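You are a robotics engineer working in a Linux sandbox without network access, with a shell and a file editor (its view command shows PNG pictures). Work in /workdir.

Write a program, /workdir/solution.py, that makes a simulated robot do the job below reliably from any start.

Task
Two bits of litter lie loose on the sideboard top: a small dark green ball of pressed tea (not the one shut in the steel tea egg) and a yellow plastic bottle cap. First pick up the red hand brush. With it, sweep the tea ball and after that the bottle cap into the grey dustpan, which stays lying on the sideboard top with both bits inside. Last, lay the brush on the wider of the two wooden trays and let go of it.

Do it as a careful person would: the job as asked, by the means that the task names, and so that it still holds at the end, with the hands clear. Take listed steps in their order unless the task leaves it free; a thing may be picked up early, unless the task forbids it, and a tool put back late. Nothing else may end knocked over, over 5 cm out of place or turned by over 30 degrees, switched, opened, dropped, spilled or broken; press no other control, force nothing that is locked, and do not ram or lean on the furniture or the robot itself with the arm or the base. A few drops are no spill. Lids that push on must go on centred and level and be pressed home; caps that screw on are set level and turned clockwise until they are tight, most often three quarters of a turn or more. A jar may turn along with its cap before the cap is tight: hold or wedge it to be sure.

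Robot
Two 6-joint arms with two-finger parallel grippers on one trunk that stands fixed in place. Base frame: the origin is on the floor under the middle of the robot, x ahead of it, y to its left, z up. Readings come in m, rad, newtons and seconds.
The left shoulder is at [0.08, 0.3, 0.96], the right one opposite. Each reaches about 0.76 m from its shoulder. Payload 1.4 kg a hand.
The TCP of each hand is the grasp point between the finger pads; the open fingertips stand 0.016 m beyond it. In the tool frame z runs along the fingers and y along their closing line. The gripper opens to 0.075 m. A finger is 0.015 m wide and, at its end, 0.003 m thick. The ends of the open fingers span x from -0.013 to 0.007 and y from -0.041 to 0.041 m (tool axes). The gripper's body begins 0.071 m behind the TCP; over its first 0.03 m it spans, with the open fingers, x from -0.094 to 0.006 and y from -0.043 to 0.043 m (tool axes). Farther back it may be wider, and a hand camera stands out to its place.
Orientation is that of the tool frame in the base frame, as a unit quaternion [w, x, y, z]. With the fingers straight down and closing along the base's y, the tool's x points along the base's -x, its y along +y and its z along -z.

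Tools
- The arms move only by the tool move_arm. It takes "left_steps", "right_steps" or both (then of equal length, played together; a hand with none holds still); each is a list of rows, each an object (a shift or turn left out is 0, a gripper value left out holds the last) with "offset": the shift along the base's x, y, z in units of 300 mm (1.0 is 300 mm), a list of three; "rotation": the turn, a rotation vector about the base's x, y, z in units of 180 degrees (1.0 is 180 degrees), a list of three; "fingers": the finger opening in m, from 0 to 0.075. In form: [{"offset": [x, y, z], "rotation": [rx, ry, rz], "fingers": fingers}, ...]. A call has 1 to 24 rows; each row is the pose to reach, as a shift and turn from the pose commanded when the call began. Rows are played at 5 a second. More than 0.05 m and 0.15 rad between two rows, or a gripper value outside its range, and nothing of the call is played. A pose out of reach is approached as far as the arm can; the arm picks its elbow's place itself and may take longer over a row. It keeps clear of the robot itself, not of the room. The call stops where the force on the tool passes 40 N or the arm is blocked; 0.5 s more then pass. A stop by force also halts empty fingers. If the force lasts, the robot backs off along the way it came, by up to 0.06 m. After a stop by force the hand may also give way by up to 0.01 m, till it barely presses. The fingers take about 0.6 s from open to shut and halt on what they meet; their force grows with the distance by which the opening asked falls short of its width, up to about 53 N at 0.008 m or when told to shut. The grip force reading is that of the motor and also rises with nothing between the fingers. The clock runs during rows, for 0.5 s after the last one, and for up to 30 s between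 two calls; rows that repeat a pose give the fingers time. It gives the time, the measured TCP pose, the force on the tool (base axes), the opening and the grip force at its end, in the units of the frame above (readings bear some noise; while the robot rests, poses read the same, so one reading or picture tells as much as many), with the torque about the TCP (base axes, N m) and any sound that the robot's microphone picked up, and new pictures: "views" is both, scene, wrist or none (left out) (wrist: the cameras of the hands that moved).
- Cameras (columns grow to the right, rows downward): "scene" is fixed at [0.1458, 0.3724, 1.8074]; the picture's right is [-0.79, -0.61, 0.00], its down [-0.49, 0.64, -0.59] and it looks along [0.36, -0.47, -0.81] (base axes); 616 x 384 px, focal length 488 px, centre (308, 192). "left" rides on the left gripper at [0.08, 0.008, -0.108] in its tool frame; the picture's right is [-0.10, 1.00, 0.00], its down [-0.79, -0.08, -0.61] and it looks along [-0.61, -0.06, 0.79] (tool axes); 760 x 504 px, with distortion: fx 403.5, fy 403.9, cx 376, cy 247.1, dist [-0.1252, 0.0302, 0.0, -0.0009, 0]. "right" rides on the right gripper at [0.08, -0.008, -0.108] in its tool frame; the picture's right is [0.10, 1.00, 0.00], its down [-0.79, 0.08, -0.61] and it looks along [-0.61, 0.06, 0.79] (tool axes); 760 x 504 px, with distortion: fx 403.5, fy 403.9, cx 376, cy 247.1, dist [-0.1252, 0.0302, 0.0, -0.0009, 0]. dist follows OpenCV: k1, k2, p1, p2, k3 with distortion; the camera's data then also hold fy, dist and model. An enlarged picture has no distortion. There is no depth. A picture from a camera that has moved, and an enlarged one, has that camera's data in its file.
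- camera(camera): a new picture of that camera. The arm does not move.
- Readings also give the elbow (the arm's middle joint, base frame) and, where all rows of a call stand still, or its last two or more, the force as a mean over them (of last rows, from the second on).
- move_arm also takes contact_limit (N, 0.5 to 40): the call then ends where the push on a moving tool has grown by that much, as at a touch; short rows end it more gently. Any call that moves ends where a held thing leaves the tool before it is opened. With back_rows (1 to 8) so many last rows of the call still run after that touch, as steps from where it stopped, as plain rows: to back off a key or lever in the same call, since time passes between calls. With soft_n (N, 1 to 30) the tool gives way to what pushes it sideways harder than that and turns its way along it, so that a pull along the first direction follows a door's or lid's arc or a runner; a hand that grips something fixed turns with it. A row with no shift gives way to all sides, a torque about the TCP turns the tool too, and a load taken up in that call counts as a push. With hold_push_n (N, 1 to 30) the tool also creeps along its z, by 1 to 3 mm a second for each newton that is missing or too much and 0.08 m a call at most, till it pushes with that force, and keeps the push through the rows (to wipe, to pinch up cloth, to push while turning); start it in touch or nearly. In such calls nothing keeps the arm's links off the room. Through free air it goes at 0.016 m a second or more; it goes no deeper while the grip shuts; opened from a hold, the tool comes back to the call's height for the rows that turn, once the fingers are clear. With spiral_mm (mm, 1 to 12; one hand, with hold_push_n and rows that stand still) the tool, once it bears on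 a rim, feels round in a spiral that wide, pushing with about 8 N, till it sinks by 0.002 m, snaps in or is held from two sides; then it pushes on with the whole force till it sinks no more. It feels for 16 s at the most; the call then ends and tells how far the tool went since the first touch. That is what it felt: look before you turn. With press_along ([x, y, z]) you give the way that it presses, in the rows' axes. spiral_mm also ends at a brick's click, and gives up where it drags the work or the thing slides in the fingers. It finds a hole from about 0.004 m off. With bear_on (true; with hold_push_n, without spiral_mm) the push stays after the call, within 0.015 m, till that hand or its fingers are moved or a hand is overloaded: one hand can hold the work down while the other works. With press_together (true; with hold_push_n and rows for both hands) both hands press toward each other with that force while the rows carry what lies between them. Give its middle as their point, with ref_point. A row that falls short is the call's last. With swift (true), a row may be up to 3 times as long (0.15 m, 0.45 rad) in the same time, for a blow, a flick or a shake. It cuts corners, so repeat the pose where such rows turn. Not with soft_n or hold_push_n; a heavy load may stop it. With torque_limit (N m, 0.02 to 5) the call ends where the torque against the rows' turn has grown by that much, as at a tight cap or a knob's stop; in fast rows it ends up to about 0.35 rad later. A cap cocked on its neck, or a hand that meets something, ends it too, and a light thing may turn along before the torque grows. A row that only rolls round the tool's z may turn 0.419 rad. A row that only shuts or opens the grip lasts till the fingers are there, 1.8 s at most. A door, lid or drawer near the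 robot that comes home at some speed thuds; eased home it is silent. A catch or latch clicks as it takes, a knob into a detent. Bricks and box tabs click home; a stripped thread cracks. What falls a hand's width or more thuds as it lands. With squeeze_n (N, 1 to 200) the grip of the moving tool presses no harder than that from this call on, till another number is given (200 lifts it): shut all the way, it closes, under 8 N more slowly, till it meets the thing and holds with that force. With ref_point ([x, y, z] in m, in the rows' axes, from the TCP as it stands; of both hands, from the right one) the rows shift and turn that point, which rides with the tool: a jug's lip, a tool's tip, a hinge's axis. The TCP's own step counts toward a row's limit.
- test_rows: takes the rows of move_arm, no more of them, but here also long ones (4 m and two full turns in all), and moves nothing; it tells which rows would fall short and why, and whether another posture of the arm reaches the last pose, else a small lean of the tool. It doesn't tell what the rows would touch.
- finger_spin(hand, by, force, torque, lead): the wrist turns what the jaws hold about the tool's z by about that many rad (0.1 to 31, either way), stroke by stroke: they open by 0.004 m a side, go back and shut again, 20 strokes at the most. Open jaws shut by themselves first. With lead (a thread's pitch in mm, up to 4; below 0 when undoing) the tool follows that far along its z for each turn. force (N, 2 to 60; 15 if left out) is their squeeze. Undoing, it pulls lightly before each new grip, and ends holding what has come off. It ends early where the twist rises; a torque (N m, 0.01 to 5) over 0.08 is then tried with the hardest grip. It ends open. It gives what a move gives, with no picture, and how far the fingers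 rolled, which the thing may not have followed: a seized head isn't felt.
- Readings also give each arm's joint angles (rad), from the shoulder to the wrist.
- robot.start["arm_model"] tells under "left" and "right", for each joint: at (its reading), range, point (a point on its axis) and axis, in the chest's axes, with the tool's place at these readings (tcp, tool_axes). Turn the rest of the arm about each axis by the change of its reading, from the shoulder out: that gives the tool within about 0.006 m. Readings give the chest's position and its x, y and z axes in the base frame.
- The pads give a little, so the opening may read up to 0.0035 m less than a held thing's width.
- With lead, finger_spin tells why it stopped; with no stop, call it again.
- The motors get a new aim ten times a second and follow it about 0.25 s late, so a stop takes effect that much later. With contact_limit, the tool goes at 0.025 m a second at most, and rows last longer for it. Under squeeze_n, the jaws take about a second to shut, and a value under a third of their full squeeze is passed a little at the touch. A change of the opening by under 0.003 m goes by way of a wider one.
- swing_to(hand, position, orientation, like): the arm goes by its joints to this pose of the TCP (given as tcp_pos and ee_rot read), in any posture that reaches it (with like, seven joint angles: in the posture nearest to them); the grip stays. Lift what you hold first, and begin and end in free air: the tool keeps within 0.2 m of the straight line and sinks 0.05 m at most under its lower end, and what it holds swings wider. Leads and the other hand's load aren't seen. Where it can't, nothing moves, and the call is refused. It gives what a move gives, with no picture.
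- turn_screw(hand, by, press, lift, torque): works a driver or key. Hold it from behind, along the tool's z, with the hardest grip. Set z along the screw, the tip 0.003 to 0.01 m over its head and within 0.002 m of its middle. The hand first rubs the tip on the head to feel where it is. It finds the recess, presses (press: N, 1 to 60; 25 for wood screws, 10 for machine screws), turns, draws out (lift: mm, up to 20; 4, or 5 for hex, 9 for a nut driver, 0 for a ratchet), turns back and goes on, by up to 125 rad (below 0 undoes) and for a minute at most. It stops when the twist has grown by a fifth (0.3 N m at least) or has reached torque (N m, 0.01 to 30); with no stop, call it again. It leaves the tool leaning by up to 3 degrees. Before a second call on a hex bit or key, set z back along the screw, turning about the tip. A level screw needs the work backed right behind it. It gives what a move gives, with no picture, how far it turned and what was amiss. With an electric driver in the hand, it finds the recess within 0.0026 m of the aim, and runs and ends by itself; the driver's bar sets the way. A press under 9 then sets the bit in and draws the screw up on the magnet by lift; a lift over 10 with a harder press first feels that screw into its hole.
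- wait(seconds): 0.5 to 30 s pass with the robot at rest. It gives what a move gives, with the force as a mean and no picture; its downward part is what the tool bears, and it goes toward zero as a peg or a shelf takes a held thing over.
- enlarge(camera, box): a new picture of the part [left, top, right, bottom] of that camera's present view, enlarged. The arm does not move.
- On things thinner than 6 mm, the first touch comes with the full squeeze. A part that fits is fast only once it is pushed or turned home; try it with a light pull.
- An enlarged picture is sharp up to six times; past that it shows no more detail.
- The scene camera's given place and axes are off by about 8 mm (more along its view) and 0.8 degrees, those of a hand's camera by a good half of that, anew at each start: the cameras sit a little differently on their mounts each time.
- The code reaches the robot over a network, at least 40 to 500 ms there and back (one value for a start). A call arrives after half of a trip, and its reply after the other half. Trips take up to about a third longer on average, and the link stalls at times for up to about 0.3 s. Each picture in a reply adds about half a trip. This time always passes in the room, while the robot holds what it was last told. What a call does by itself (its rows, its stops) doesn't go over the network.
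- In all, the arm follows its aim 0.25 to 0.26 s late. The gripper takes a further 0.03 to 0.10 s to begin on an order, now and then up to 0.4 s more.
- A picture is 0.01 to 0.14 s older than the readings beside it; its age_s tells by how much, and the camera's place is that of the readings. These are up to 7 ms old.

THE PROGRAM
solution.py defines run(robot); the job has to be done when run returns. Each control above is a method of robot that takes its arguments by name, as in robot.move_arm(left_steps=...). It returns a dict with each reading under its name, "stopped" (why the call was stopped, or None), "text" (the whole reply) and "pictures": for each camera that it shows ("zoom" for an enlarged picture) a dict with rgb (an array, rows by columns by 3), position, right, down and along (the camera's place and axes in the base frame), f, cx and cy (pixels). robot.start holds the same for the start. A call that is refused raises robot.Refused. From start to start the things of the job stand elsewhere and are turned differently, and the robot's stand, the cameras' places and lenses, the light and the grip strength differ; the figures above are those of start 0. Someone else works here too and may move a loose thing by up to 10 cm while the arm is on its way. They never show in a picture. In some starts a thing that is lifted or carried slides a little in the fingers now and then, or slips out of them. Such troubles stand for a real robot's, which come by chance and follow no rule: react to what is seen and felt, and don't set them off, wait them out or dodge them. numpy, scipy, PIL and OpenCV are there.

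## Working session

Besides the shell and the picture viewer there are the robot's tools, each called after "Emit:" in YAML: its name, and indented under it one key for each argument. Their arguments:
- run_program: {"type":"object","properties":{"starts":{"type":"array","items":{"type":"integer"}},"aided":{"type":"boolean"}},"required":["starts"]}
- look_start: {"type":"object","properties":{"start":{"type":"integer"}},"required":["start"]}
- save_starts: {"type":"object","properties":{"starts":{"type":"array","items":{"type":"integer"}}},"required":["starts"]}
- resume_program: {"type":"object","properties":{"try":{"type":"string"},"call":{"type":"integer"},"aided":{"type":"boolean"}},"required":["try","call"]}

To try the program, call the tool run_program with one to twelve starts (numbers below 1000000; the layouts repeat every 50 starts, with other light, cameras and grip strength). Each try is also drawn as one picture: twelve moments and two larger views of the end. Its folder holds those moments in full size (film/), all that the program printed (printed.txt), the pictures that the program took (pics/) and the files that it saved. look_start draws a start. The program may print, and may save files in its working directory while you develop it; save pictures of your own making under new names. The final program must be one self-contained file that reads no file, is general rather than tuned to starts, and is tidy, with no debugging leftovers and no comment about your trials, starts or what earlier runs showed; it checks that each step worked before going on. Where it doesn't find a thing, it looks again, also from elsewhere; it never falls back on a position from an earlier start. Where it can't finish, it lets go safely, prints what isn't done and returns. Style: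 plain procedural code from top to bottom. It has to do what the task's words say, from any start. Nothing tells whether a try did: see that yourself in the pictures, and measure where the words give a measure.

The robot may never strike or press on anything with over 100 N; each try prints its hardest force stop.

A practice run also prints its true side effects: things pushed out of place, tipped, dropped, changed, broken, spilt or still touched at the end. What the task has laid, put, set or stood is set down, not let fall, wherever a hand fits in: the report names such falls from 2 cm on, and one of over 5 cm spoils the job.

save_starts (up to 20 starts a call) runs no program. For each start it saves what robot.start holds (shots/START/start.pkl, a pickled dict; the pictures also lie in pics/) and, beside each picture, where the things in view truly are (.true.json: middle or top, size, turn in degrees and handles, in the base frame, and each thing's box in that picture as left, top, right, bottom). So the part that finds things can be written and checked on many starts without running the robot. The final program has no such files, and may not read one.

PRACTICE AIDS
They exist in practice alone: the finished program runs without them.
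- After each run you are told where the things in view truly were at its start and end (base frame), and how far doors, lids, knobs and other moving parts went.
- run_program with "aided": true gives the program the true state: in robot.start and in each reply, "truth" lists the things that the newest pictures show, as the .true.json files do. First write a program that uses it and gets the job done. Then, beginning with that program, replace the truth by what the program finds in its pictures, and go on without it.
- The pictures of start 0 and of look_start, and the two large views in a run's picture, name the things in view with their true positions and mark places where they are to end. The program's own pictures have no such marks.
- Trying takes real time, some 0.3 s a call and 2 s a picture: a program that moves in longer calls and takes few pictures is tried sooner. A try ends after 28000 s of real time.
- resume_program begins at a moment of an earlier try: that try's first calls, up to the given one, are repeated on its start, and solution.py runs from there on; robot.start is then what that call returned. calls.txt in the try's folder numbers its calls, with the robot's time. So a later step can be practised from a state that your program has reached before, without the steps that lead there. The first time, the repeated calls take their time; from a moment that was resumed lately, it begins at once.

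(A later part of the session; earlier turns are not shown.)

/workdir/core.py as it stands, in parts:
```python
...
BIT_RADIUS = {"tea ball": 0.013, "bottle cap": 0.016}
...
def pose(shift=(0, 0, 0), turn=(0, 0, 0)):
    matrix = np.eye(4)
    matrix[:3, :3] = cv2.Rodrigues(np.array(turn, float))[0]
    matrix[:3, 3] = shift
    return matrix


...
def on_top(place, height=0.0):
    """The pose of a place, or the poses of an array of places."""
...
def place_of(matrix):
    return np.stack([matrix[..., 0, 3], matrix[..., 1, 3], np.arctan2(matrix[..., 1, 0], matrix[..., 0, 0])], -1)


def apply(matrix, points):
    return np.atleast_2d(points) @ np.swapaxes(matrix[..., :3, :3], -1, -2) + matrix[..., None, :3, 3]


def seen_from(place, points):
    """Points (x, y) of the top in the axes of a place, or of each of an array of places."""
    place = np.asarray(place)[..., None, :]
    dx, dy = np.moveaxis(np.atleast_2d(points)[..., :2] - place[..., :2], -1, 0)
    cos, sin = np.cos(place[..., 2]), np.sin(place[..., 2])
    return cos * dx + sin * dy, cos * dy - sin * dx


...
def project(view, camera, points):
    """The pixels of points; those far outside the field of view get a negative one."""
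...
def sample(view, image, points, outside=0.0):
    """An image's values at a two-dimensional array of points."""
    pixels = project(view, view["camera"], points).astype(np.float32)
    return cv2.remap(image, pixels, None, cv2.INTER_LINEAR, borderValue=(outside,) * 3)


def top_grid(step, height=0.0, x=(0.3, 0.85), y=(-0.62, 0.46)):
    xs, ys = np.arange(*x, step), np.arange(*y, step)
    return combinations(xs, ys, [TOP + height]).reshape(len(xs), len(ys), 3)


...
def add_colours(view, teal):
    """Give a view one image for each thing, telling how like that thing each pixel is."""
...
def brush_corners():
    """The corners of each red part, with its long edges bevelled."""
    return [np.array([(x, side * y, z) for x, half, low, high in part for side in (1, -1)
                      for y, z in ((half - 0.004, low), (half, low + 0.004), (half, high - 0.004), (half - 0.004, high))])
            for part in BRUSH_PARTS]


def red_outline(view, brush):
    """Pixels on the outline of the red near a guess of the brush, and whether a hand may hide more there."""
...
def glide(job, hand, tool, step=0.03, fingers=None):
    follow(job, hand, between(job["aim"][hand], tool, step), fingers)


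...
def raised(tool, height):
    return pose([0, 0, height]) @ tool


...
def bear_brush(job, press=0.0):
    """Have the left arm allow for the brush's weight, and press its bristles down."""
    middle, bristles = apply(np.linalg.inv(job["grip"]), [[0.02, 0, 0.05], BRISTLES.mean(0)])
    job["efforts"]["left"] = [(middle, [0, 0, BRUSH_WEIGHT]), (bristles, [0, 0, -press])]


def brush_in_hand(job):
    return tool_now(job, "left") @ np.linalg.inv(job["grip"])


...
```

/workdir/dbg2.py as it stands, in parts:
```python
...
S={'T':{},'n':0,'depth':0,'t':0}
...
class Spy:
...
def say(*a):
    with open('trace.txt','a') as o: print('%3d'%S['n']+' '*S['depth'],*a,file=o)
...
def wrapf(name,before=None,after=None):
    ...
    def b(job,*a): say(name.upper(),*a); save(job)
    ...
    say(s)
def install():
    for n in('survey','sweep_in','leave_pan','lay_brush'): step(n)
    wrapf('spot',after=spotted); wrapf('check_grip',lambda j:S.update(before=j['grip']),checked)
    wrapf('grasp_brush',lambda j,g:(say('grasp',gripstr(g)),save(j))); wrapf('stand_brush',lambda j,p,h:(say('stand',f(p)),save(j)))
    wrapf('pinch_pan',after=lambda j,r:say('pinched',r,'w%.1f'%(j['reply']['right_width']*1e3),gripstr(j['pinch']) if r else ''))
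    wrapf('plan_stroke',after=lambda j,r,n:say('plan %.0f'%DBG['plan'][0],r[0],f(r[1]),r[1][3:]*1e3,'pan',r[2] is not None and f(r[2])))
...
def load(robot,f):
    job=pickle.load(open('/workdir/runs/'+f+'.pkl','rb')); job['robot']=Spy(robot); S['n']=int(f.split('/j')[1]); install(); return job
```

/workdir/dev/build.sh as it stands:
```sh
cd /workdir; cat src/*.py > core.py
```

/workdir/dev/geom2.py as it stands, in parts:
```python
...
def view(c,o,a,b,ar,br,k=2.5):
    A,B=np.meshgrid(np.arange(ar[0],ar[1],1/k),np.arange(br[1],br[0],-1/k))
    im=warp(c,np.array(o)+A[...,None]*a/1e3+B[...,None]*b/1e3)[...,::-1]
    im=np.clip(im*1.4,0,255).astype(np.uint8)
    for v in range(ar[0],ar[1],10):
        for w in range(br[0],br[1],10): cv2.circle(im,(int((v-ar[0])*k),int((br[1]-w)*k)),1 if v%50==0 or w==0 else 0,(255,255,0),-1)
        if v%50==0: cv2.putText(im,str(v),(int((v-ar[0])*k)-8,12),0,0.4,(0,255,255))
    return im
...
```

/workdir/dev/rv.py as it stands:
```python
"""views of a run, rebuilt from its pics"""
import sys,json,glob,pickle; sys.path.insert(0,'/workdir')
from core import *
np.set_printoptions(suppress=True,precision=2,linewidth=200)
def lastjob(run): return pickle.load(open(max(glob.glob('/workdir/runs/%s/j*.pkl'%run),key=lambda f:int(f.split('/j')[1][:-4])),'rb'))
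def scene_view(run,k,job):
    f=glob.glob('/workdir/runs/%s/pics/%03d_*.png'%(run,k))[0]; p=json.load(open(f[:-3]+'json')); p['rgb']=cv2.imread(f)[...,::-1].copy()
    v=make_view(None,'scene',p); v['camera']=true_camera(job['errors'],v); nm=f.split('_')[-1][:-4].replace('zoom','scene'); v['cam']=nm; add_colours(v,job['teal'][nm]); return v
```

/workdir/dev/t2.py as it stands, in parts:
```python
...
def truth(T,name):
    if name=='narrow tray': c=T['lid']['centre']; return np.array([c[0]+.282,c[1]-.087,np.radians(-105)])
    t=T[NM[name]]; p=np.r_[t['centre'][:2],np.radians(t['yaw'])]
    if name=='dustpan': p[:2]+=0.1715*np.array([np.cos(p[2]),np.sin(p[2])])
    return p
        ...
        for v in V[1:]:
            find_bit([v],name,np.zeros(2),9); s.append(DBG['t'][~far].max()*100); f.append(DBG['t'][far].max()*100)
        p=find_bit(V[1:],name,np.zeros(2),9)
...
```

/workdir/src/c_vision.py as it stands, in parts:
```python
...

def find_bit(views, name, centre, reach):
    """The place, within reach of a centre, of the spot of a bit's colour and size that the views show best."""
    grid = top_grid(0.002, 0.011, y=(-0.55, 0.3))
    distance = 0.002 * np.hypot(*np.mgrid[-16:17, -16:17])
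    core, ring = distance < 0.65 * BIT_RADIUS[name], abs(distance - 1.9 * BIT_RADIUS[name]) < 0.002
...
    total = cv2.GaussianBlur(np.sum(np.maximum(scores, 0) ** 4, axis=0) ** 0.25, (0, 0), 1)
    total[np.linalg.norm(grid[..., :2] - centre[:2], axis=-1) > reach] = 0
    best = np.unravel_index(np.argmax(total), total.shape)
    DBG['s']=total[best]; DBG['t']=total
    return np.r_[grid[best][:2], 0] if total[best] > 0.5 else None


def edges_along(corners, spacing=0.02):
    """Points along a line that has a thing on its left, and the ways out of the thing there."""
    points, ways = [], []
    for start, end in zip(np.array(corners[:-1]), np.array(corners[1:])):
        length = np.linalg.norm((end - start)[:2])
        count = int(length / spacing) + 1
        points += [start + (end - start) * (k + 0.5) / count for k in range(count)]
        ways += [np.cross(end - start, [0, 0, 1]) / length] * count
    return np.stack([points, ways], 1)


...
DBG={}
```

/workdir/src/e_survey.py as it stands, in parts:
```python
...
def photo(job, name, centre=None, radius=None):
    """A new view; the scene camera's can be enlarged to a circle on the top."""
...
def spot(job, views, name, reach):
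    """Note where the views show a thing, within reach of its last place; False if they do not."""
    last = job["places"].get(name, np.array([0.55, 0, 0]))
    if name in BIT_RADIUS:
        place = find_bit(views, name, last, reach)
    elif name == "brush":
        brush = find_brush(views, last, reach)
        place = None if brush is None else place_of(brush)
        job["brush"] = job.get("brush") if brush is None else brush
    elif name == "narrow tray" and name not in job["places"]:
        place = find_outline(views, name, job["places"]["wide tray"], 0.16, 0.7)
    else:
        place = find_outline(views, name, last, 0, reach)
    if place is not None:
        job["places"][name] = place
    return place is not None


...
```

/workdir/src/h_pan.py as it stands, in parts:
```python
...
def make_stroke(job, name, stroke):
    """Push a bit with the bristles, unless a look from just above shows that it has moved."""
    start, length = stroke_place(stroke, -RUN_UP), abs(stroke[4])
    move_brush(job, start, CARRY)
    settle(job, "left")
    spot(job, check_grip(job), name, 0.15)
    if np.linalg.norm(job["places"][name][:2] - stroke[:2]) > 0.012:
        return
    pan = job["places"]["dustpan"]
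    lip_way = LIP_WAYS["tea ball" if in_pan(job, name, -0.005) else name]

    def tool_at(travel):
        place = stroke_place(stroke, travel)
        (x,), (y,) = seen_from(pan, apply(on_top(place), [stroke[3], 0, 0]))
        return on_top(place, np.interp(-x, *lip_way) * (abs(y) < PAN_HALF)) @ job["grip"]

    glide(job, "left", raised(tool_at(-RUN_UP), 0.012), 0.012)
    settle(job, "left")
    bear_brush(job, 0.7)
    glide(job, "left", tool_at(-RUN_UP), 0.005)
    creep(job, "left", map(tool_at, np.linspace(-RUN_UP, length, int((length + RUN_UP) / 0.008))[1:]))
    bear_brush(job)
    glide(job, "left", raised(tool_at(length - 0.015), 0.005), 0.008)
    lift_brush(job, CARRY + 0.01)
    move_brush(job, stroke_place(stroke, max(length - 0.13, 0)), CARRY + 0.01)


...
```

View /workdir/dev/a.png

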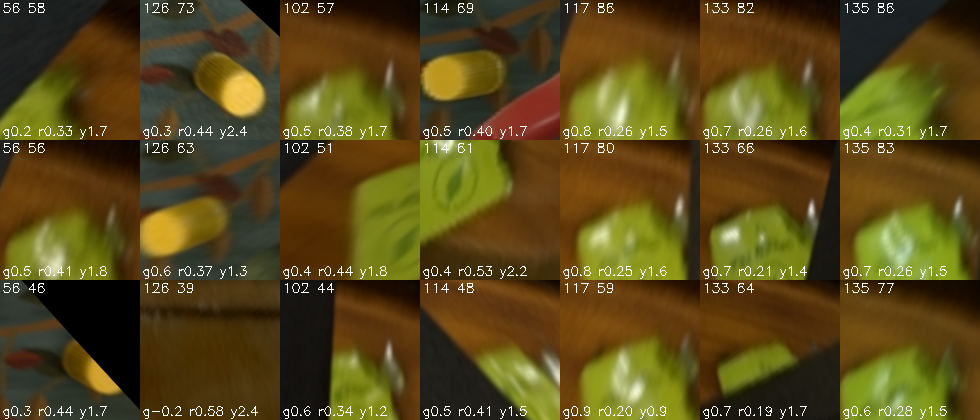

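```bash
cd /workdir; python3 - <<'E'
s=open('src/c_vision.py').read()
a=s.index('def find_bit'); b=s.index('def edges_along')
s=s[:a]+'''def find_bit(views, name, centre, reach, front_edge):
    """The place, within reach of a centre, of the spot of a bit's colour and size that the views show best."""
    grid = top_grid(0.002, 0.009, (front_edge - 0.04, front_edge + 0.44), (-0.6, 0.35))
    distance = 0.002 * np.hypot(*np.mgrid[-16:17, -16:17])
    core, ring = distance < 0.65 * BIT_RADIUS[name], abs(distance - 1.9 * BIT_RADIUS[name]) < 0.002
    kernel = (core / core.sum() - ring / ring.sum()).astype(np.float32)
    scores = np.array([cv2.filter2D(sample(view, view[name], grid), -1, kernel) for view in views])
    total = np.sum(np.maximum(scores, 0) ** 4, axis=0)
    total[(np.linalg.norm(grid[..., :2] - centre[:2], axis=-1) > reach) | (abs(grid[..., 0] - front_edge - 0.2) > 0.195)] = 0
    best = np.unravel_index(np.argmax(cv2.GaussianBlur(total, (0, 0), 2.5)), total.shape)
    DBG['s']=total[best]**.25; DBG['t']=total**.25
    return np.r_[grid[best][:2], 0] if total[best] > 0.55 ** 4 else None


'''+s[b:]
open('src/c_vision.py','w').write(s)
s=open('src/e_survey.py').read()
s=s.replace("find_bit(views, name, last, reach)",'find_bit(views, name, last, reach, job["front edge"])')
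open('src/e_survey.py','w').write(s)
s=open('src/h_pan.py').read()
s=s.replace('''    bear_brush(job)
    glide(job, "left", raised(tool_at(length''','''    job["places"][name] = place_of(on_top(stroke[:3]) @ pose([0, -stroke[4], 0]))
    bear_brush(job)
    glide(job, "left", raised(tool_at(length''')
open('src/h_pan.py','w').write(s)
s=open('dev/t2.py').read()
s=s.replace("np.zeros(2),9)","np.zeros(2),9,T['lid']['centre'][0]-.15)")
open('dev/t2.py','w').write(s)
s=open('dbg2.py').read()
s=s.replace("def install():",'''def watch(job,hand,tools):
    def gen():
        out=''
        for p in tools:
            yield p
            if S['bit']!='bottle cap' or not S['T']: continue
            pt=[S['stroke'][3],0,0]; A=apply(p@np.linalg.inv(job['grip']),pt); d=seen_from(job['places']['dustpan'],A)[0][0]
            if -0.06<d<0.05 and S['stroke'][4]>0 and S['final']:
                v=photo(job,'scene',A[0],0.09); B=apply(brush_in_hand(job),pt); P=truth('dustpan'); T=S['T']; b=T['hand brush']
                out+='\\n      aim %3d %2d est %3d %2d true %3d f%2d t%2d z%d cap %3d t%d'%(d*1e3,A[0,2]*1e3-850,seen_from(job['places']['dustpan'],B)[0][0]*1e3,B[0,2]*1e3-850,seen_from(P,apply(on_top(truth('brush')),pt))[0][0]*1e3,round(b['foot_top_z'][0]*1e3-850),b['tilt'],round(b['centre'][2]*1e3-889),seen_from(P,truth('bottle cap'))[0][0]*1e3,T['lid']['tilt'])
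        if out: say('lip',out)
    S['creep'](job,hand,gen())
WATCH=True
def install():
    if WATCH: S['creep']=core.creep; core.creep=watch
    wrapf('plan_stroke',after=lambda j,r,n:S.update(bit=r[0],stroke=r[1],final=r[2] is not None))''')
open('dbg2.py','w').write(s)
E
sh dev/build.sh; cd dev; python3 t2.py 'bottle cap' 'tea ball' | sed 's/\[[0-9 ]*\] false/false/' | paste - -
```

```text
Traceback (most recent call last):
  File "/workdir/dev/t2.py", line 24, in <module>
    find_bit([v],name,np.zeros(2),9,T['lid']['centre'][0]-.15); s.append(DBG['t'][~far].max()*100); f.append(DBG['t'][far].max()*100)
                                                                         ~~~~~~~~^^^^^^
IndexError: boolean index did not match indexed array along axis 0; size of axis is 240 but size of corresponding boolean axis is 275
```

Emit:
run_program:
  starts: [8,0,114,9,126,22,13,35]
  aided: true

```text
start 8: the program ran to its end; ended at 263 s after 220 calls; force stops 0; side effects: none; picture: runs/026_start8/film.png
truly, at the start (base frame, m): hand brush middle [0.388, 0.14, 0.889], turned -85.0 degrees; pressed tea nugget middle [0.662, -0.006, 0.859], turned 129.0 degrees; dustpan middle [0.59, -0.258, 0.882], turned 90.0 degrees; lid middle [0.52, -0.02, 0.856], turned -90.0 degrees; wide wooden tray middle [0.593, 0.307, 0.859], turned 8.0 degrees; middle left sideboard drawer middle [0.537, -0.289, 0.715], slid to 0.0 (shut 0.0, open 0.32); far left sideboard drawer middle [0.537, 0.194, 0.715], slid to 0.0 (shut 0.0, open 0.32); narrow wooden tray middle [0.802, -0.107, 0.859], turned -105.0 degrees
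truly, at the end (base frame, m): hand brush middle [0.577, 0.301, 0.897], turned 7.0 degrees; pressed tea nugget middle [0.607, -0.188, 0.863], turned 143.0 degrees; dustpan middle [0.589, -0.257, 0.882], turned 91.0 degrees; lid middle [0.527, -0.191, 0.86], turned 77.0 degrees; wide wooden tray middle [0.593, 0.307, 0.859], turned 8.0 degrees; narrow wooden tray middle [0.802, -0.107, 0.859], turned -105.0 degrees; glass middle [0.898, -0.324, 0.893], turned -90.0 degrees; empty tea wrapper middle [0.829, -0.081, 0.862], its own corners [[0.799, -0.069, 0.858], [0.806, -0.12, 0.862], [0.875, -0.102, 0.87], [0.859, -0.038, 0.861]], 100% lying open; torn wrapper scrap middle [0.809, -0.045, 0.86], its own corners [[0.812, -0.057, 0.858], [0.793, -0.049, 0.858], [0.805, -0.042, 0.861], [0.822, -0.032, 0.858]], 100% lying open
truly, parts that move: middle left sideboard drawer slides from 0 (shut) to 320 (open) mm: 0 at the start, 0 to 0 on the way, 0 at the end; far left sideboard drawer slides from 0 (shut) to 320 (open) mm: 0 at the start, 0 to 0 on the way, 0 at the end
Done.

start 0: the program ran to its end; ended at 457 s after 389 calls; force stops 0; side effects: none; picture: runs/026_start0/film.png
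truly, at the start (base frame, m): hand brush middle [0.441, 0.07, 0.889], turned -91.0 degrees; pressed tea nugget middle [0.607, -0.108, 0.859], turned -28.0 degrees; dustpan middle [0.528, -0.342, 0.882], turned 85.0 degrees; lid middle [0.52, -0.12, 0.856], turned -90.0 degrees; wide wooden tray middle [0.617, 0.19, 0.859], turned -108.0 degrees; middle left sideboard drawer middle [0.537, -0.389, 0.715], slid to 0.0 (shut 0.0, open 0.32); far left sideboard drawer middle [0.537, 0.094, 0.715], slid to 0.0 (shut 0.0, open 0.32)
truly, at the end (base frame, m): hand brush middle [0.589, 0.179, 0.897], turned 45.0 degrees; pressed tea nugget middle [0.487, -0.274, 0.863], turned -9.0 degrees; dustpan middle [0.529, -0.344, 0.882], turned 85.0 degrees; lid middle [0.639, -0.28, 0.87], turned -99.0 degrees; wide wooden tray middle [0.617, 0.19, 0.859], turned -108.0 degrees; middle left sideboard drawer middle [0.537, -0.389, 0.715], slid to 0.0 (shut 0.0, open 0.32); far left sideboard drawer middle [0.537, 0.094, 0.715], slid to 0.0 (shut 0.0, open 0.32); narrow wooden tray middle [0.804, -0.208, 0.859], turned -106.0 degrees; torn wrapper scrap middle [0.812, -0.146, 0.86], its own corners [[0.815, -0.158, 0.858], [0.795, -0.15, 0.858], [0.807, -0.143, 0.861], [0.824, -0.134, 0.858]], 100% lying open; empty tea wrapper middle [0.831, -0.183, 0.862], its own corners [[0.801, -0.17, 0.858], [0.807, -0.221, 0.862], [0.876, -0.204, 0.87], [0.861, -0.139, 0.861]], 100% lying open; glass middle [0.898, -0.424, 0.893], turned -90.0 degrees
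truly, parts that move: middle left sideboard drawer slides from 0 (shut) to 320 (open) mm: 0 at the start, 0 to 0 on the way, 0 at the end; far left sideboard drawer slides from 0 (shut) to 320 (open) mm: 0 at the start, 0 to 0 on the way, 0 at the end
Done.

start 114: the program ran to its end; ended at 383 s after 313 calls; force stops 0; side effects: none; picture: runs/026_start114/film.png
truly, at the start (base frame, m): hand brush middle [0.454, 0.205, 0.889], turned 124.0 degrees; pressed tea nugget middle [0.637, -0.001, 0.859], turned 154.0 degrees; dustpan middle [0.494, -0.308, 0.882], turned -3.0 degrees; lid middle [0.52, -0.07, 0.856], turned -90.0 degrees; wide wooden tray middle [0.7, 0.29, 0.859], turned -110.0 degrees; middle left sideboard drawer middle [0.537, -0.339, 0.715], slid to 0.0 (shut 0.0, open 0.32); far left sideboard drawer middle [0.537, 0.144, 0.715], slid to 0.0 (shut 0.0, open 0.32); narrow wooden tray middle [0.802, -0.157, 0.859], turned -105.0 degrees
truly, at the end (base frame, m): hand brush middle [0.673, 0.283, 0.897], turned 40.0 degrees; pressed tea nugget middle [0.555, -0.282, 0.863], turned 93.0 degrees; dustpan middle [0.49, -0.308, 0.882], turned -2.0 degrees; lid middle [0.56, -0.253, 0.86], turned -169.0 degrees; wide wooden tray middle [0.7, 0.29, 0.859], turned -110.0 degrees; narrow wooden tray middle [0.802, -0.157, 0.859], turned -105.0 degrees
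truly, parts that move: middle left sideboard drawer slides from 0 (shut) to 320 (open) mm: 0 at the start, 0 to 0 on the way, 0 at the end; far left sideboard drawer slides from 0 (shut) to 320 (open) mm: 0 at the start, 0 to 0 on the way, 0 at the end
Stopped: a pose was out of reach
Done.

start 9: the program ran to its end; ended at 270 s after 236 calls; force stops 0; side effects: none; picture: runs/026_start9/film.png
truly, at the start (base frame, m): hand brush middle [0.407, 0.158, 0.889], turned 100.0 degrees; pressed tea nugget middle [0.567, -0.081, 0.859], turned 108.0 degrees; dustpan middle [0.59, -0.308, 0.882], turned 90.0 degrees; lid middle [0.52, -0.07, 0.856], turned -90.0 degrees; wide wooden tray middle [0.744, 0.197, 0.859], turned -76.0 degrees; middle left sideboard drawer middle [0.537, -0.339, 0.715], slid to 0.0 (shut 0.0, open 0.32); far left sideboard drawer middle [0.537, 0.144, 0.715], slid to 0.0 (shut 0.0, open 0.32); narrow wooden tray middle [0.802, -0.157, 0.859], turned -105.0 degrees
truly, at the end (base frame, m): hand brush middle [0.698, 0.199, 0.877], turned -54.0 degrees; pressed tea nugget middle [0.52, -0.227, 0.863], turned -135.0 degrees; dustpan middle [0.59, -0.309, 0.882], turned 90.0 degrees; lid middle [0.528, -0.199, 0.861], turned 57.0 degrees; wide wooden tray middle [0.744, 0.197, 0.859], turned -76.0 degrees; narrow wooden tray middle [0.802, -0.157, 0.859], turned -105.0 degrees; glass middle [0.898, -0.374, 0.893], turned -90.0 degrees; empty tea wrapper middle [0.829, -0.131, 0.862], its own corners [[0.799, -0.119, 0.858], [0.806, -0.17, 0.862], [0.875, -0.152, 0.87], [0.859, -0.088, 0.861]], 100% lying open; torn wrapper scrap middle [0.809, -0.095, 0.86], its own corners [[0.812, -0.107, 0.858], [0.793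, -0.099, 0.858], [0.805, -0.092, 0.861], [0.822, -0.082, 0.858]], 100% lying open
truly, parts that move: middle left sideboard drawer slides from 0 (shut) to 320 (open) mm: 0 at the start, 0 to 0 on the way, 0 at the end; far left sideboard drawer slides from 0 (shut) to 320 (open) mm: 0 at the start, 0 to 0 on the way, 0 at the end
Done.

start 126: the program ran to its end; ended at 443 s after 301 calls; force stops 0; side effects: dustpan was pushed out of place; dustpan is still touched; hand brush is still touched; picture: runs/026_start126/film.png
truly, at the start (base frame, m): hand brush middle [0.504, 0.307, 0.889], turned -87.0 degrees; pressed tea nugget middle [0.645, -0.001, 0.859], turned -40.0 degrees; dustpan middle [0.69, -0.308, 0.882], turned 90.0 degrees; lid middle [0.62, -0.07, 0.856], turned -90.0 degrees; wide wooden tray middle [0.777, 0.272, 0.859], turned 102.0 degrees; middle left sideboard drawer middle [0.637, -0.339, 0.715], slid to 0.0 (shut 0.0, open 0.32)
truly, at the end (base frame, m): hand brush middle [0.46, 0.185, 0.956], turned -73.0 degrees; pressed tea nugget middle [0.629, -0.162, 0.863], turned -47.0 degrees; dustpan middle [0.659, -0.25, 0.882], turned 74.0 degrees; lid middle [0.463, 0.124, 0.919], turned -130.0 degrees; wide wooden tray middle [0.777, 0.272, 0.859], turned 102.0 degrees; middle left sideboard drawer middle [0.637, -0.339, 0.715], slid to 0.0 (shut 0.0, open 0.32); narrow wooden tray middle [0.902, -0.157, 0.859], turned -105.0 degrees; far left sideboard drawer middle [0.637, 0.144, 0.715], slid to 0.0 (shut 0.0, open 0.32); torn wrapper scrap middle [0.909, -0.095, 0.86], its own corners [[0.912, -0.107, 0.858], [0.893, -0.099, 0.858], [0.905, -0.092, 0.861], [0.922, -0.082, 0.858]], 100% lying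 open; empty tea wrapper middle [0.929, -0.131, 0.862], its own corners [[0.899, -0.119, 0.858], [0.906, -0.17, 0.862], [0.975, -0.152, 0.87], [0.959, -0.088, 0.861]], 100% lying open; glass middle [0.998, -0.374, 0.893], turned -90.0 degrees
truly, parts that move: middle left sideboard drawer slides from 0 (shut) to 320 (open) mm: 0 at the start, 0 to 0 on the way, 0 at the end; far left sideboard drawer slides from 0 (shut) to 320 (open) mm: 0 at the start, 0 to 0 on the way, 0 at the end
Stopped: stopped in row 1 (left hand): the arm was blocked; the commanded pose is now the measured one
Giving up, as cannot find the bottle cap. Not done: sweep the bottle cap in; leave the dustpan where it lay; lay the brush on the wide tray.

start 22: the program ran to its end; ended at 237 s after 152 calls; force stops 0; side effects: dustpan is still touched; hand brush is still touched; picture: runs/026_start22/film.png
truly, at the start (base frame, m): hand brush middle [0.41, 0.255, 0.889], turned -92.0 degrees; pressed tea nugget middle [0.408, -0.054, 0.859], turned -24.0 degrees; dustpan middle [0.435, -0.272, 0.882], turned 0.0 degrees; lid middle [0.47, -0.07, 0.856], turned -90.0 degrees; wide wooden tray middle [0.625, 0.283, 0.859], turned 88.0 degrees; middle left sideboard drawer middle [0.487, -0.339, 0.715], slid to 0.0 (shut 0.0, open 0.32); narrow wooden tray middle [0.752, -0.157, 0.859], turned -105.0 degrees; torn wrapper scrap middle [0.759, -0.095, 0.86], its own corners [[0.762, -0.107, 0.858], [0.743, -0.099, 0.858], [0.755, -0.092, 0.861], [0.772, -0.082, 0.858]], 100% lying open; empty tea wrapper middle [0.779, -0.131, 0.862], its own corners [[0.749, -0.119, 0.858], [0.756, -0.17, 0.862], [0.825, -0.152, 0.87], [0.809, -0.088, 0.861]], 100% lying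 open; glass middle [0.848, -0.374, 0.893], turned -90.0 degrees
truly, at the end (base frame, m): hand brush middle [0.425, -0.089, 0.938], turned -5.0 degrees; pressed tea nugget middle [0.408, -0.054, 0.859], turned -24.0 degrees; dustpan middle [0.429, -0.288, 0.882], turned 0.0 degrees; lid middle [0.47, -0.07, 0.856], turned -90.0 degrees; wide wooden tray middle [0.625, 0.283, 0.859], turned 88.0 degrees; middle left sideboard drawer middle [0.487, -0.339, 0.715], slid to 0.0 (shut 0.0, open 0.32); far left sideboard drawer middle [0.487, 0.144, 0.715], slid to 0.0 (shut 0.0, open 0.32); narrow wooden tray middle [0.752, -0.157, 0.859], turned -105.0 degrees; empty tea wrapper middle [0.779, -0.131, 0.862], its own corners [[0.749, -0.119, 0.858], [0.756, -0.17, 0.862], [0.825, -0.152, 0.87], [0.809, -0.088, 0.861]], 100% lying open
truly, parts that move: middle left sideboard drawer slides from 0 (shut) to 320 (open) mm: 0 at the start, 0 to 0 on the way, 0 at the end; far left sideboard drawer slides from 0 (shut) to 320 (open) mm: 0 at the start, 0 to 0 on the way, 0 at the end
Stopped: a pose was out of reach
Stopped: a pose was out of reach
Stopped: a pose was out of reach
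Stopped: a pose was out of reach
Stopped: a pose was out of reach
Stopped: a pose was out of reach
Stopped: a pose was out of reach
Stopped: a pose was out of reach
Going on from the readings: it found no way there; nothing moved
Stopped: a pose was out of reach
Going on from the readings: it found no way there; nothing moved
Stopped: a pose was out of reach
Giving up, as ten attempts did not do it. Not done: sweep the tea ball in; sweep the bottle cap in; leave the dustpan where it lay; lay the brush on the wide tray.

start 13: the program ran to its end; ended at 556 s after 448 calls; force stops 0; side effects: none; picture: runs/026_start13/film.png
truly, at the start (base frame, m): hand brush middle [0.462, 0.081, 0.889], turned 89.0 degrees; pressed tea nugget middle [0.582, -0.047, 0.859], turned -45.0 degrees; dustpan middle [0.59, -0.358, 0.882], turned 90.0 degrees; lid middle [0.52, -0.12, 0.856], turned -90.0 degrees; wide wooden tray middle [0.745, 0.18, 0.859], turned 65.0 degrees; middle left sideboard drawer middle [0.537, -0.389, 0.715], slid to 0.0 (shut 0.0, open 0.32); far left sideboard drawer middle [0.537, 0.094, 0.715], slid to 0.0 (shut 0.0, open 0.32); narrow wooden tray middle [0.802, -0.207, 0.859], turned -105.0 degrees; torn wrapper scrap middle [0.809, -0.145, 0.86], its own corners [[0.812, -0.157, 0.858], [0.793, -0.149, 0.858], [0.805, -0.142, 0.861], [0.822, -0.132, 0.858]], 100% lying open
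truly, at the end (base frame, m): hand brush middle [0.696, 0.189, 0.897], turned 18.0 degrees; pressed tea nugget middle [0.546, -0.288, 0.863], turned -39.0 degrees; dustpan middle [0.589, -0.352, 0.882], turned 91.0 degrees; lid middle [0.577, -0.25, 0.861], turned -77.0 degrees; wide wooden tray middle [0.745, 0.18, 0.859], turned 64.0 degrees; narrow wooden tray middle [0.802, -0.207, 0.859], turned -105.0 degrees; glass middle [0.898, -0.424, 0.893], turned -90.0 degrees; empty tea wrapper middle [0.829, -0.181, 0.862], its own corners [[0.799, -0.169, 0.858], [0.806, -0.22, 0.862], [0.875, -0.202, 0.87], [0.859, -0.138, 0.861]], 100% lying open; torn wrapper scrap middle [0.809, -0.145, 0.86], its own corners [[0.812, -0.157, 0.858], [0.793, -0.149, 0.858], [0.805, -0.142, 0.861], [0.822, -0.132, 0.858]], 100% lying open
truly, parts that move: middle left sideboard drawer slides from 0 (shut) to 320 (open) mm: 0 at the start, 0 to 0 on the way, 0 at the end; far left sideboard drawer slides from 0 (shut) to 320 (open) mm: 0 at the start, 0 to 0 on the way, 0 at the end
Done.

start 35: the program ran to its end; ended at 801 s after 579 calls; force stops 0; side effects: dustpan was pushed out of place; dustpan is still touched; hand brush is still touched; picture: runs/026_start35/film.png
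truly, at the start (base frame, m): hand brush middle [0.449, 0.191, 0.889], turned -89.0 degrees; pressed tea nugget middle [0.584, -0.011, 0.859], turned 162.0 degrees; dustpan middle [0.579, -0.407, 0.882], turned 95.0 degrees; lid middle [0.57, -0.12, 0.856], turned -90.0 degrees; wide wooden tray middle [0.739, 0.237, 0.859], turned -129.0 degrees; middle left sideboard drawer middle [0.587, -0.389, 0.715], slid to 0.0 (shut 0.0, open 0.32); far left sideboard drawer middle [0.587, 0.094, 0.715], slid to 0.0 (shut 0.0, open 0.32)
truly, at the end (base frame, m): hand brush middle [0.568, -0.109, 0.936], turned -24.0 degrees; pressed tea nugget middle [0.575, -0.232, 0.863], turned 143.0 degrees; dustpan middle [0.552, -0.293, 0.882], turned 63.0 degrees; lid middle [0.628, -0.169, 0.861], turned -88.0 degrees; wide wooden tray middle [0.739, 0.237, 0.859], turned -129.0 degrees; middle left sideboard drawer middle [0.587, -0.389, 0.715], slid to 0.0 (shut 0.0, open 0.32); torn wrapper scrap middle [0.859, -0.145, 0.86], its own corners [[0.862, -0.157, 0.858], [0.843, -0.149, 0.858], [0.855, -0.142, 0.861], [0.872, -0.132, 0.858]], 100% lying open; narrow wooden tray middle [0.852, -0.207, 0.859], turned -105.0 degrees; empty tea wrapper middle [0.879, -0.181, 0.862], its own corners [[0.849, -0.169, 0.858], [0.856, -0.22, 0.862], [0.925, -0.202, 0.87], [0.909, -0.138, 0.861]], 100% lying open
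truly, parts that move: middle left sideboard drawer slides from 0 (shut) to 320 (open) mm: 0 at the start, 0 to 0 on the way, 0 at the end; far left sideboard drawer slides from 0 (shut) to 320 (open) mm: 0 at the start, 0 to 0 on the way, 0 at the end
Giving up, as ten attempts did not do it. Not done: sweep the bottle cap in; leave the dustpan where it lay; lay the brush on the wide tray.
```

```bash
cd /workdir
grep -h -A14 " lip" runs/026_start35/trace.txt | grep -E "aim|lip" | cut -c7- | head -56 | pr -2 -t -w 130; grep -E "bottle cap \(|grip" runs/026_start35/trace.txt | tail -32 | cut -c1-110
```

```text
ip								 aim -16  3 est -18  3 true  -7 f-2 t 6 z11 cap -24 t10
aim  46	 0 est	45  0 true  50 f-4 t 4 z0 cap  25 t0		 aim -25  4 est -23  4 true -13 f-2 t 6 z11 cap -24 t10
aim  38	 0 est	38  0 true  42 f-4 t 4 z0 cap  17 t0		 aim -34  5 est -35  5 true -24 f-1 t 6 z13 cap -24 t10
aim  29	 0 est	31  0 true  37 f-4 t 4 z0 cap  15 t0		 aim -43  6 est -42  7 true -31 f 1 t 6 z14 cap -24 t10
aim  21	 3 est	27  0 true  33 f-1 t 4 z0 cap  15 t0		 aim -51  6 est -53  6 true -43 f 0 t 6 z13 cap -24 t10
aim  13 10 est	20  1 true  26 f 1 t 5 z2 cap  14 t3		 ip
aim   4 15 est	 4 15 true   0 f12 t 4 z14 cap -23 t10		 aim   8  0 est	  9 -8 true  21 f-9 t 6 z1 cap -24 t10
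aim  -3 18 est -15 15 true -10 f13 t 3 z15 cap -29 t10		 aim   0  1 est	  0 -5 true   9 f-7 t 6 z4 cap -24 t10
aim -11 17 est -15 15 true  -9 f13 t 3 z15 cap -29 t10		 aim  -8  2 est	 -9  0 true   2 f-4 t 6 z7 cap -24 t10
aim -20 15 est -23 17 true -18 f13 t 4 z16 cap -29 t10		 aim -17  3 est -18  2 true  -5 f-3 t 6 z10 cap -24 t10
aim -28 13 est -26 17 true -22 f12 t 4 z16 cap -29 t10		 aim -26  4 est -26  5 true -16 f-2 t 7 z12 cap -24 t10
aim -36 10 est -33 18 true -29 f 9 t 5 z15 cap -31 t10		 aim -35  5 est -34  5 true -22 f-1 t 6 z13 cap -24 t10
aim -45	 7 est -43 18 true -37 f 9 t 4 z16 cap -31 t10		 aim -43  6 est -42  7 true -31 f 1 t 6 z14 cap -24 t10
aim -53	 7 est -51 17 true -45 f 8 t 5 z14 cap -31 t9		 aim -52  6 est -54  6 true -44 f 0 t 6 z14 cap -24 t10
ip								 ip
aim  11	 0 est	11 -9 true  21 f-9 t 5 z1 cap -24 t10		 aim  10  0 est	 12 -7 true  19 f-9 t 6 z1 cap -24 t10
aim   2	 0 est	 2 -5 true  11 f-7 t 6 z3 cap -24 t10		 aim   1  1 est	  0 -7 true   6 f-9 t 5 z1 cap -24 t10
aim  -6	 2 est	-5 -3 true   5 f-6 t 6 z5 cap -24 t10		 aim  -7  2 est	 -7 -2 true   0 f-6 t 5 z5 cap -25 t10
aim -15	 3 est -16  5 true  -6 f-1 t 6 z13 cap -24 t10		 aim -16  3 est -17  3 true -10 f-2 t 6 z10 cap -26 t10
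aim -23	 4 est -23  5 true -14 f-1 t 6 z13 cap -24 t10		 aim -25  4 est -26  6 true -20 f-1 t 6 z12 cap -26 t10
aim -32	 5 est -33  5 true -23 f-1 t 6 z12 cap -24 t10		 aim -34  5 est -32  6 true -25 f-1 t 6 z12 cap -26 t10
aim -41	 6 est -42  6 true -31 f 0 t 6 z13 cap -24 t10		 aim -43  6 est -43  7 true -35 f 1 t 6 z14 cap -26 t10
aim -50	 6 est -51  7 true -42 f 2 t 6 z15 cap -24 t10		 aim -51  6 est -52  6 true -46 f 1 t 6 z13 cap -25 t10
aim -59	 6 est -58  7 true -48 f 1 t 6 z14 cap -24 t10		 ip
ip								 aim   8  0 est	  9 -9 true  17 f-9 t 5 z1 cap -25 t10
aim  10	 0 est	11 -7 true  22 f-9 t 6 z1 cap -24 t10		 aim   0  1 est	 -1 -6 true   7 f-8 t 6 z3 cap -25 t10
aim   1	 1 est	 0 -8 true  10 f-9 t 6 z1 cap -24 t10		 aim  -8  2 est	 -9  3 true   0 f-1 t 6 z12 cap -25 t10
aim  -7	 2 est	-7  0 true   4 f-5 t 6 z7 cap -24 t10		 aim -17  3 est -18  2 true  -9 f-2 t 6 z11 cap -25 t10
272  bottle cap (630 -166 0) s100.0 err (2 0 0) tilt10 f1 pan [-28.  -7.]
272  plan 0 bottle cap (630 -166 -27) [89. 82.] pan (636 -138 64)
277  grip [-64.   2.  60.] y2 t43 l3 w21.7 agree 319 h41 true f38 t6 err [-0. -0. -7.] panerr (9 1 0)
277  bottle cap (634 -168 0) s126.0 err (6 -2 0) tilt10 f1 pan [-28. -12.]
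308  bottle cap (630 -168 0) s99.0 err (2 -2 0) tilt10 f1 pan [-29.  -8.]
308  plan 0 bottle cap (630 -168 -26) [88. 80.] pan (636 -138 64)
313  grip [-61.   2.  60.] y2 t43 l3 w21.7 agree 322 h40 true f37 t6 err [-3.  2. -6.] panerr (9 1 0)
313  bottle cap (634 -168 0) s126.0 err (6 -2 0) tilt10 f1 pan [-28. -12.]
347  bottle cap (630 -166 0) s111.0 err (2 1 0) tilt10 f1 pan [-28.  -7.]
347  plan 0 bottle cap (630 -166 -26) [88. 82.] pan (636 -138 64)
354  grip [-63.   1.  60.] y1 t43 l3 w21.7 agree 309 h50 true f43 t7 err [-1.  0. -7.] panerr (9 1 0)
354  bottle cap (632 -168 0) s125.0 err (4 -1 0) tilt10 f1 pan [-29. -10.]
384  bottle cap (630 -168 0) s100.0 err (2 0 0) tilt10 f1 pan [-29.  -8.]
384  plan 0 bottle cap (630 -168 -26) [86. 80.] pan (636 -138 64)
389  grip [-64.   2.  61.] y2 t43 l3 w21.7 agree 347 h38 true f36 t6 err [-2.  0. -8.] panerr (9 1 0)
389  bottle cap (632 -170 0) s123.0 err (4 -2 0) tilt10 f1 pan [-30. -11.]
422  bottle cap (632 -168 0) s116.0 err (4 0 0) tilt10 f1 pan [-29. -10.]
422  plan 0 bottle cap (632 -168 -26) [85. 81.] pan (636 -138 64)
429  grip [-62.   2.  60.] y2 t43 l3 w21.7 agree 317 h51 true f43 t7 err [-2.  0. -7.] panerr (9 1 0)
429  bottle cap (632 -170 0) s123.0 err (4 -2 0) tilt10 f1 pan [-30. -11.]
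463  bottle cap (630 -168 0) s105.0 err (2 0 0) tilt10 f1 pan [-29.  -8.]
463  plan 0 bottle cap (630 -168 -26) [86. 80.] pan (636 -138 64)
470  grip [-64.   2.  60.] y2 t43 l3 w21.7 agree 327 h50 true f44 t6 err [-0. -0. -7.] panerr (9 1 0)
470  bottle cap (632 -170 0) s125.0 err (4 -2 0) tilt10 f1 pan [-30. -11.]
502  bottle cap (634 -168 0) s112.0 err (6 1 0) tilt10 f1 pan [-28. -12.]
502  plan 0 bottle cap (634 -168 -26) [88. 82.] pan (636 -138 64)
509  grip [-63.   2.  60.] y2 t43 l2 w21.7 agree 335 h47 true f42 t6 err [-2.  1. -7.] panerr (6 2 1)
509  bottle cap (634 -170 0) s124.0 err (6 -1 0) tilt10 f1 pan [-29. -13.]
543  bottle cap (632 -170 0) s109.0 err (4 -1 0) tilt10 f1 pan [-30. -11.]
543  plan 0 bottle cap (632 -170 -26) [86. 79.] pan (636 -138 64)
548  grip [-60.   2.  60.] y3 t44 l2 w21.7 agree 361 h44 true f40 t6 err [-4.  2. -7.] panerr (6 2 1)
548  bottle cap (634 -170 0) s120.0 err (6 -1 0) tilt10 f1 pan [-29. -13.]
```

```bash
cd /workdir/dev; cat > g1.py <<'E'
from rv import *
def gfiles(pat='026*'): return sorted(glob.glob('/workdir/runs/%s/g*.pkl'%pat),key=lambda f:(f.split('/g')[0],int(f.split('/g')[-1][:-4])))
def gload(f):
    V,job,before,T=pickle.load(open(f,'rb'))
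    for v in V: add_colours(v,job['teal'][v['name']])
    return V,job,before,T
def overlay(v,B):
    im=v['rgb'][...,::-1].copy()
    for part in brush_corners():
        p=project(v,v['camera'],apply(B,part)); cv2.polylines(im,[cv2.convexHull(p.round().astype(np.int32))],True,(255,255,0))
    px,hid=red_outline(v,B)
    for p,h in zip(px,hid): cv2.circle(im,tuple(map(int,p)),1,(255,0,0) if h else (0,255,0),-1)
    return im
if __name__=='__main__':
    ims=[]
    for f in sys.argv[1:]:
        V,job,before,T=gload('/workdir/runs/'+f+'.pkl'); print(T['hand brush'])
        ims.append(np.hstack([overlay(V[0],job['brush']),overlay(V[1],job['brush'])[20:404,170:570]]))
    cv2.imwrite('a.png',np.vstack(ims))
E
ls ../runs/026_start{8,13}/g*; python3 g1.py 026_start35/g354 026_start8/g66 026_start8/g90
```

```text
../runs/026_start13/g115.pkl
../runs/026_start13/g160.pkl
../runs/026_start13/g211.pkl
../runs/026_start13/g278.pkl
../runs/026_start13/g319.pkl
../runs/026_start13/g328.pkl
../runs/026_start13/g337.pkl
../runs/026_start13/g346.pkl
../runs/026_start13/g354.pkl
../runs/026_start13/g363.pkl
../runs/026_start13/g396.pkl
../runs/026_start13/g437.pkl
../runs/026_start13/g66.pkl
../runs/026_start13/g73.pkl
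../runs/026_start13/g94.pkl
../runs/026_start8/g144.pkl
../runs/026_start8/g209.pkl
../runs/026_start8/g66.pkl
../runs/026_start8/g93.pkl
{'name': 'hand brush', 'centre': [0.578, -0.084, 0.947], 'size': [0.284, 0.036, 0.078], 'yaw': -24.0, 'tilt': 7, 'foot_top_z': [0.893, 1.0], 'handles': [[0.499, -0.05, 0.963]]}
{'name': 'hand brush', 'centre': [0.38, 0.142, 0.934], 'size': [0.284, 0.036, 0.078], 'yaw': -84.0, 'tilt': 1, 'foot_top_z': [0.892, 0.975], 'handles': [[0.371, 0.226, 0.959]]}Traceback (most recent call last):
  File "/workdir/dev/g1.py", line 17, in <module>
    V,job,before,T=gload('/workdir/runs/'+f+'.pkl'); print(T['hand brush'])
                   ~~~~~^^^^^^^^^^^^^^^^^^^^^^^^^^^
  File "/workdir/dev/g1.py", line 4, in gload
    V,job,before,T=pickle.load(open(f,'rb'))
                               ~~~~^^^^^^^^
FileNotFoundError: [Errno 2] No such file or directory: '/workdir/runs/026_start8/g90.pkl'
```

View /workdir/dev/a.png

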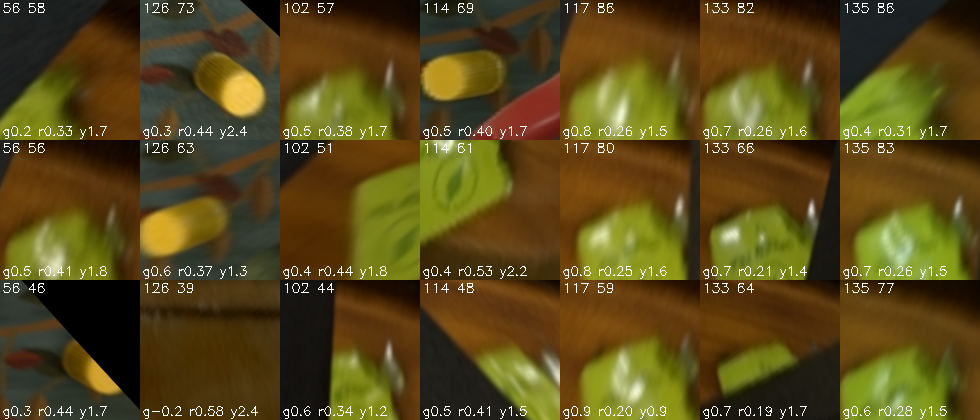

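```bash
cd /workdir/dev; python3 g1.py 026_start35/g354 026_start8/g66 026_start8/g144 | tail -1
```

```text
{'name': 'hand brush', 'centre': [0.483, 0.032, 0.931], 'size': [0.284, 0.036, 0.078], 'yaw': -4.0, 'tilt': 0, 'foot_top_z': [0.892, 0.971], 'handles': [[0.398, 0.038, 0.956]]}
```

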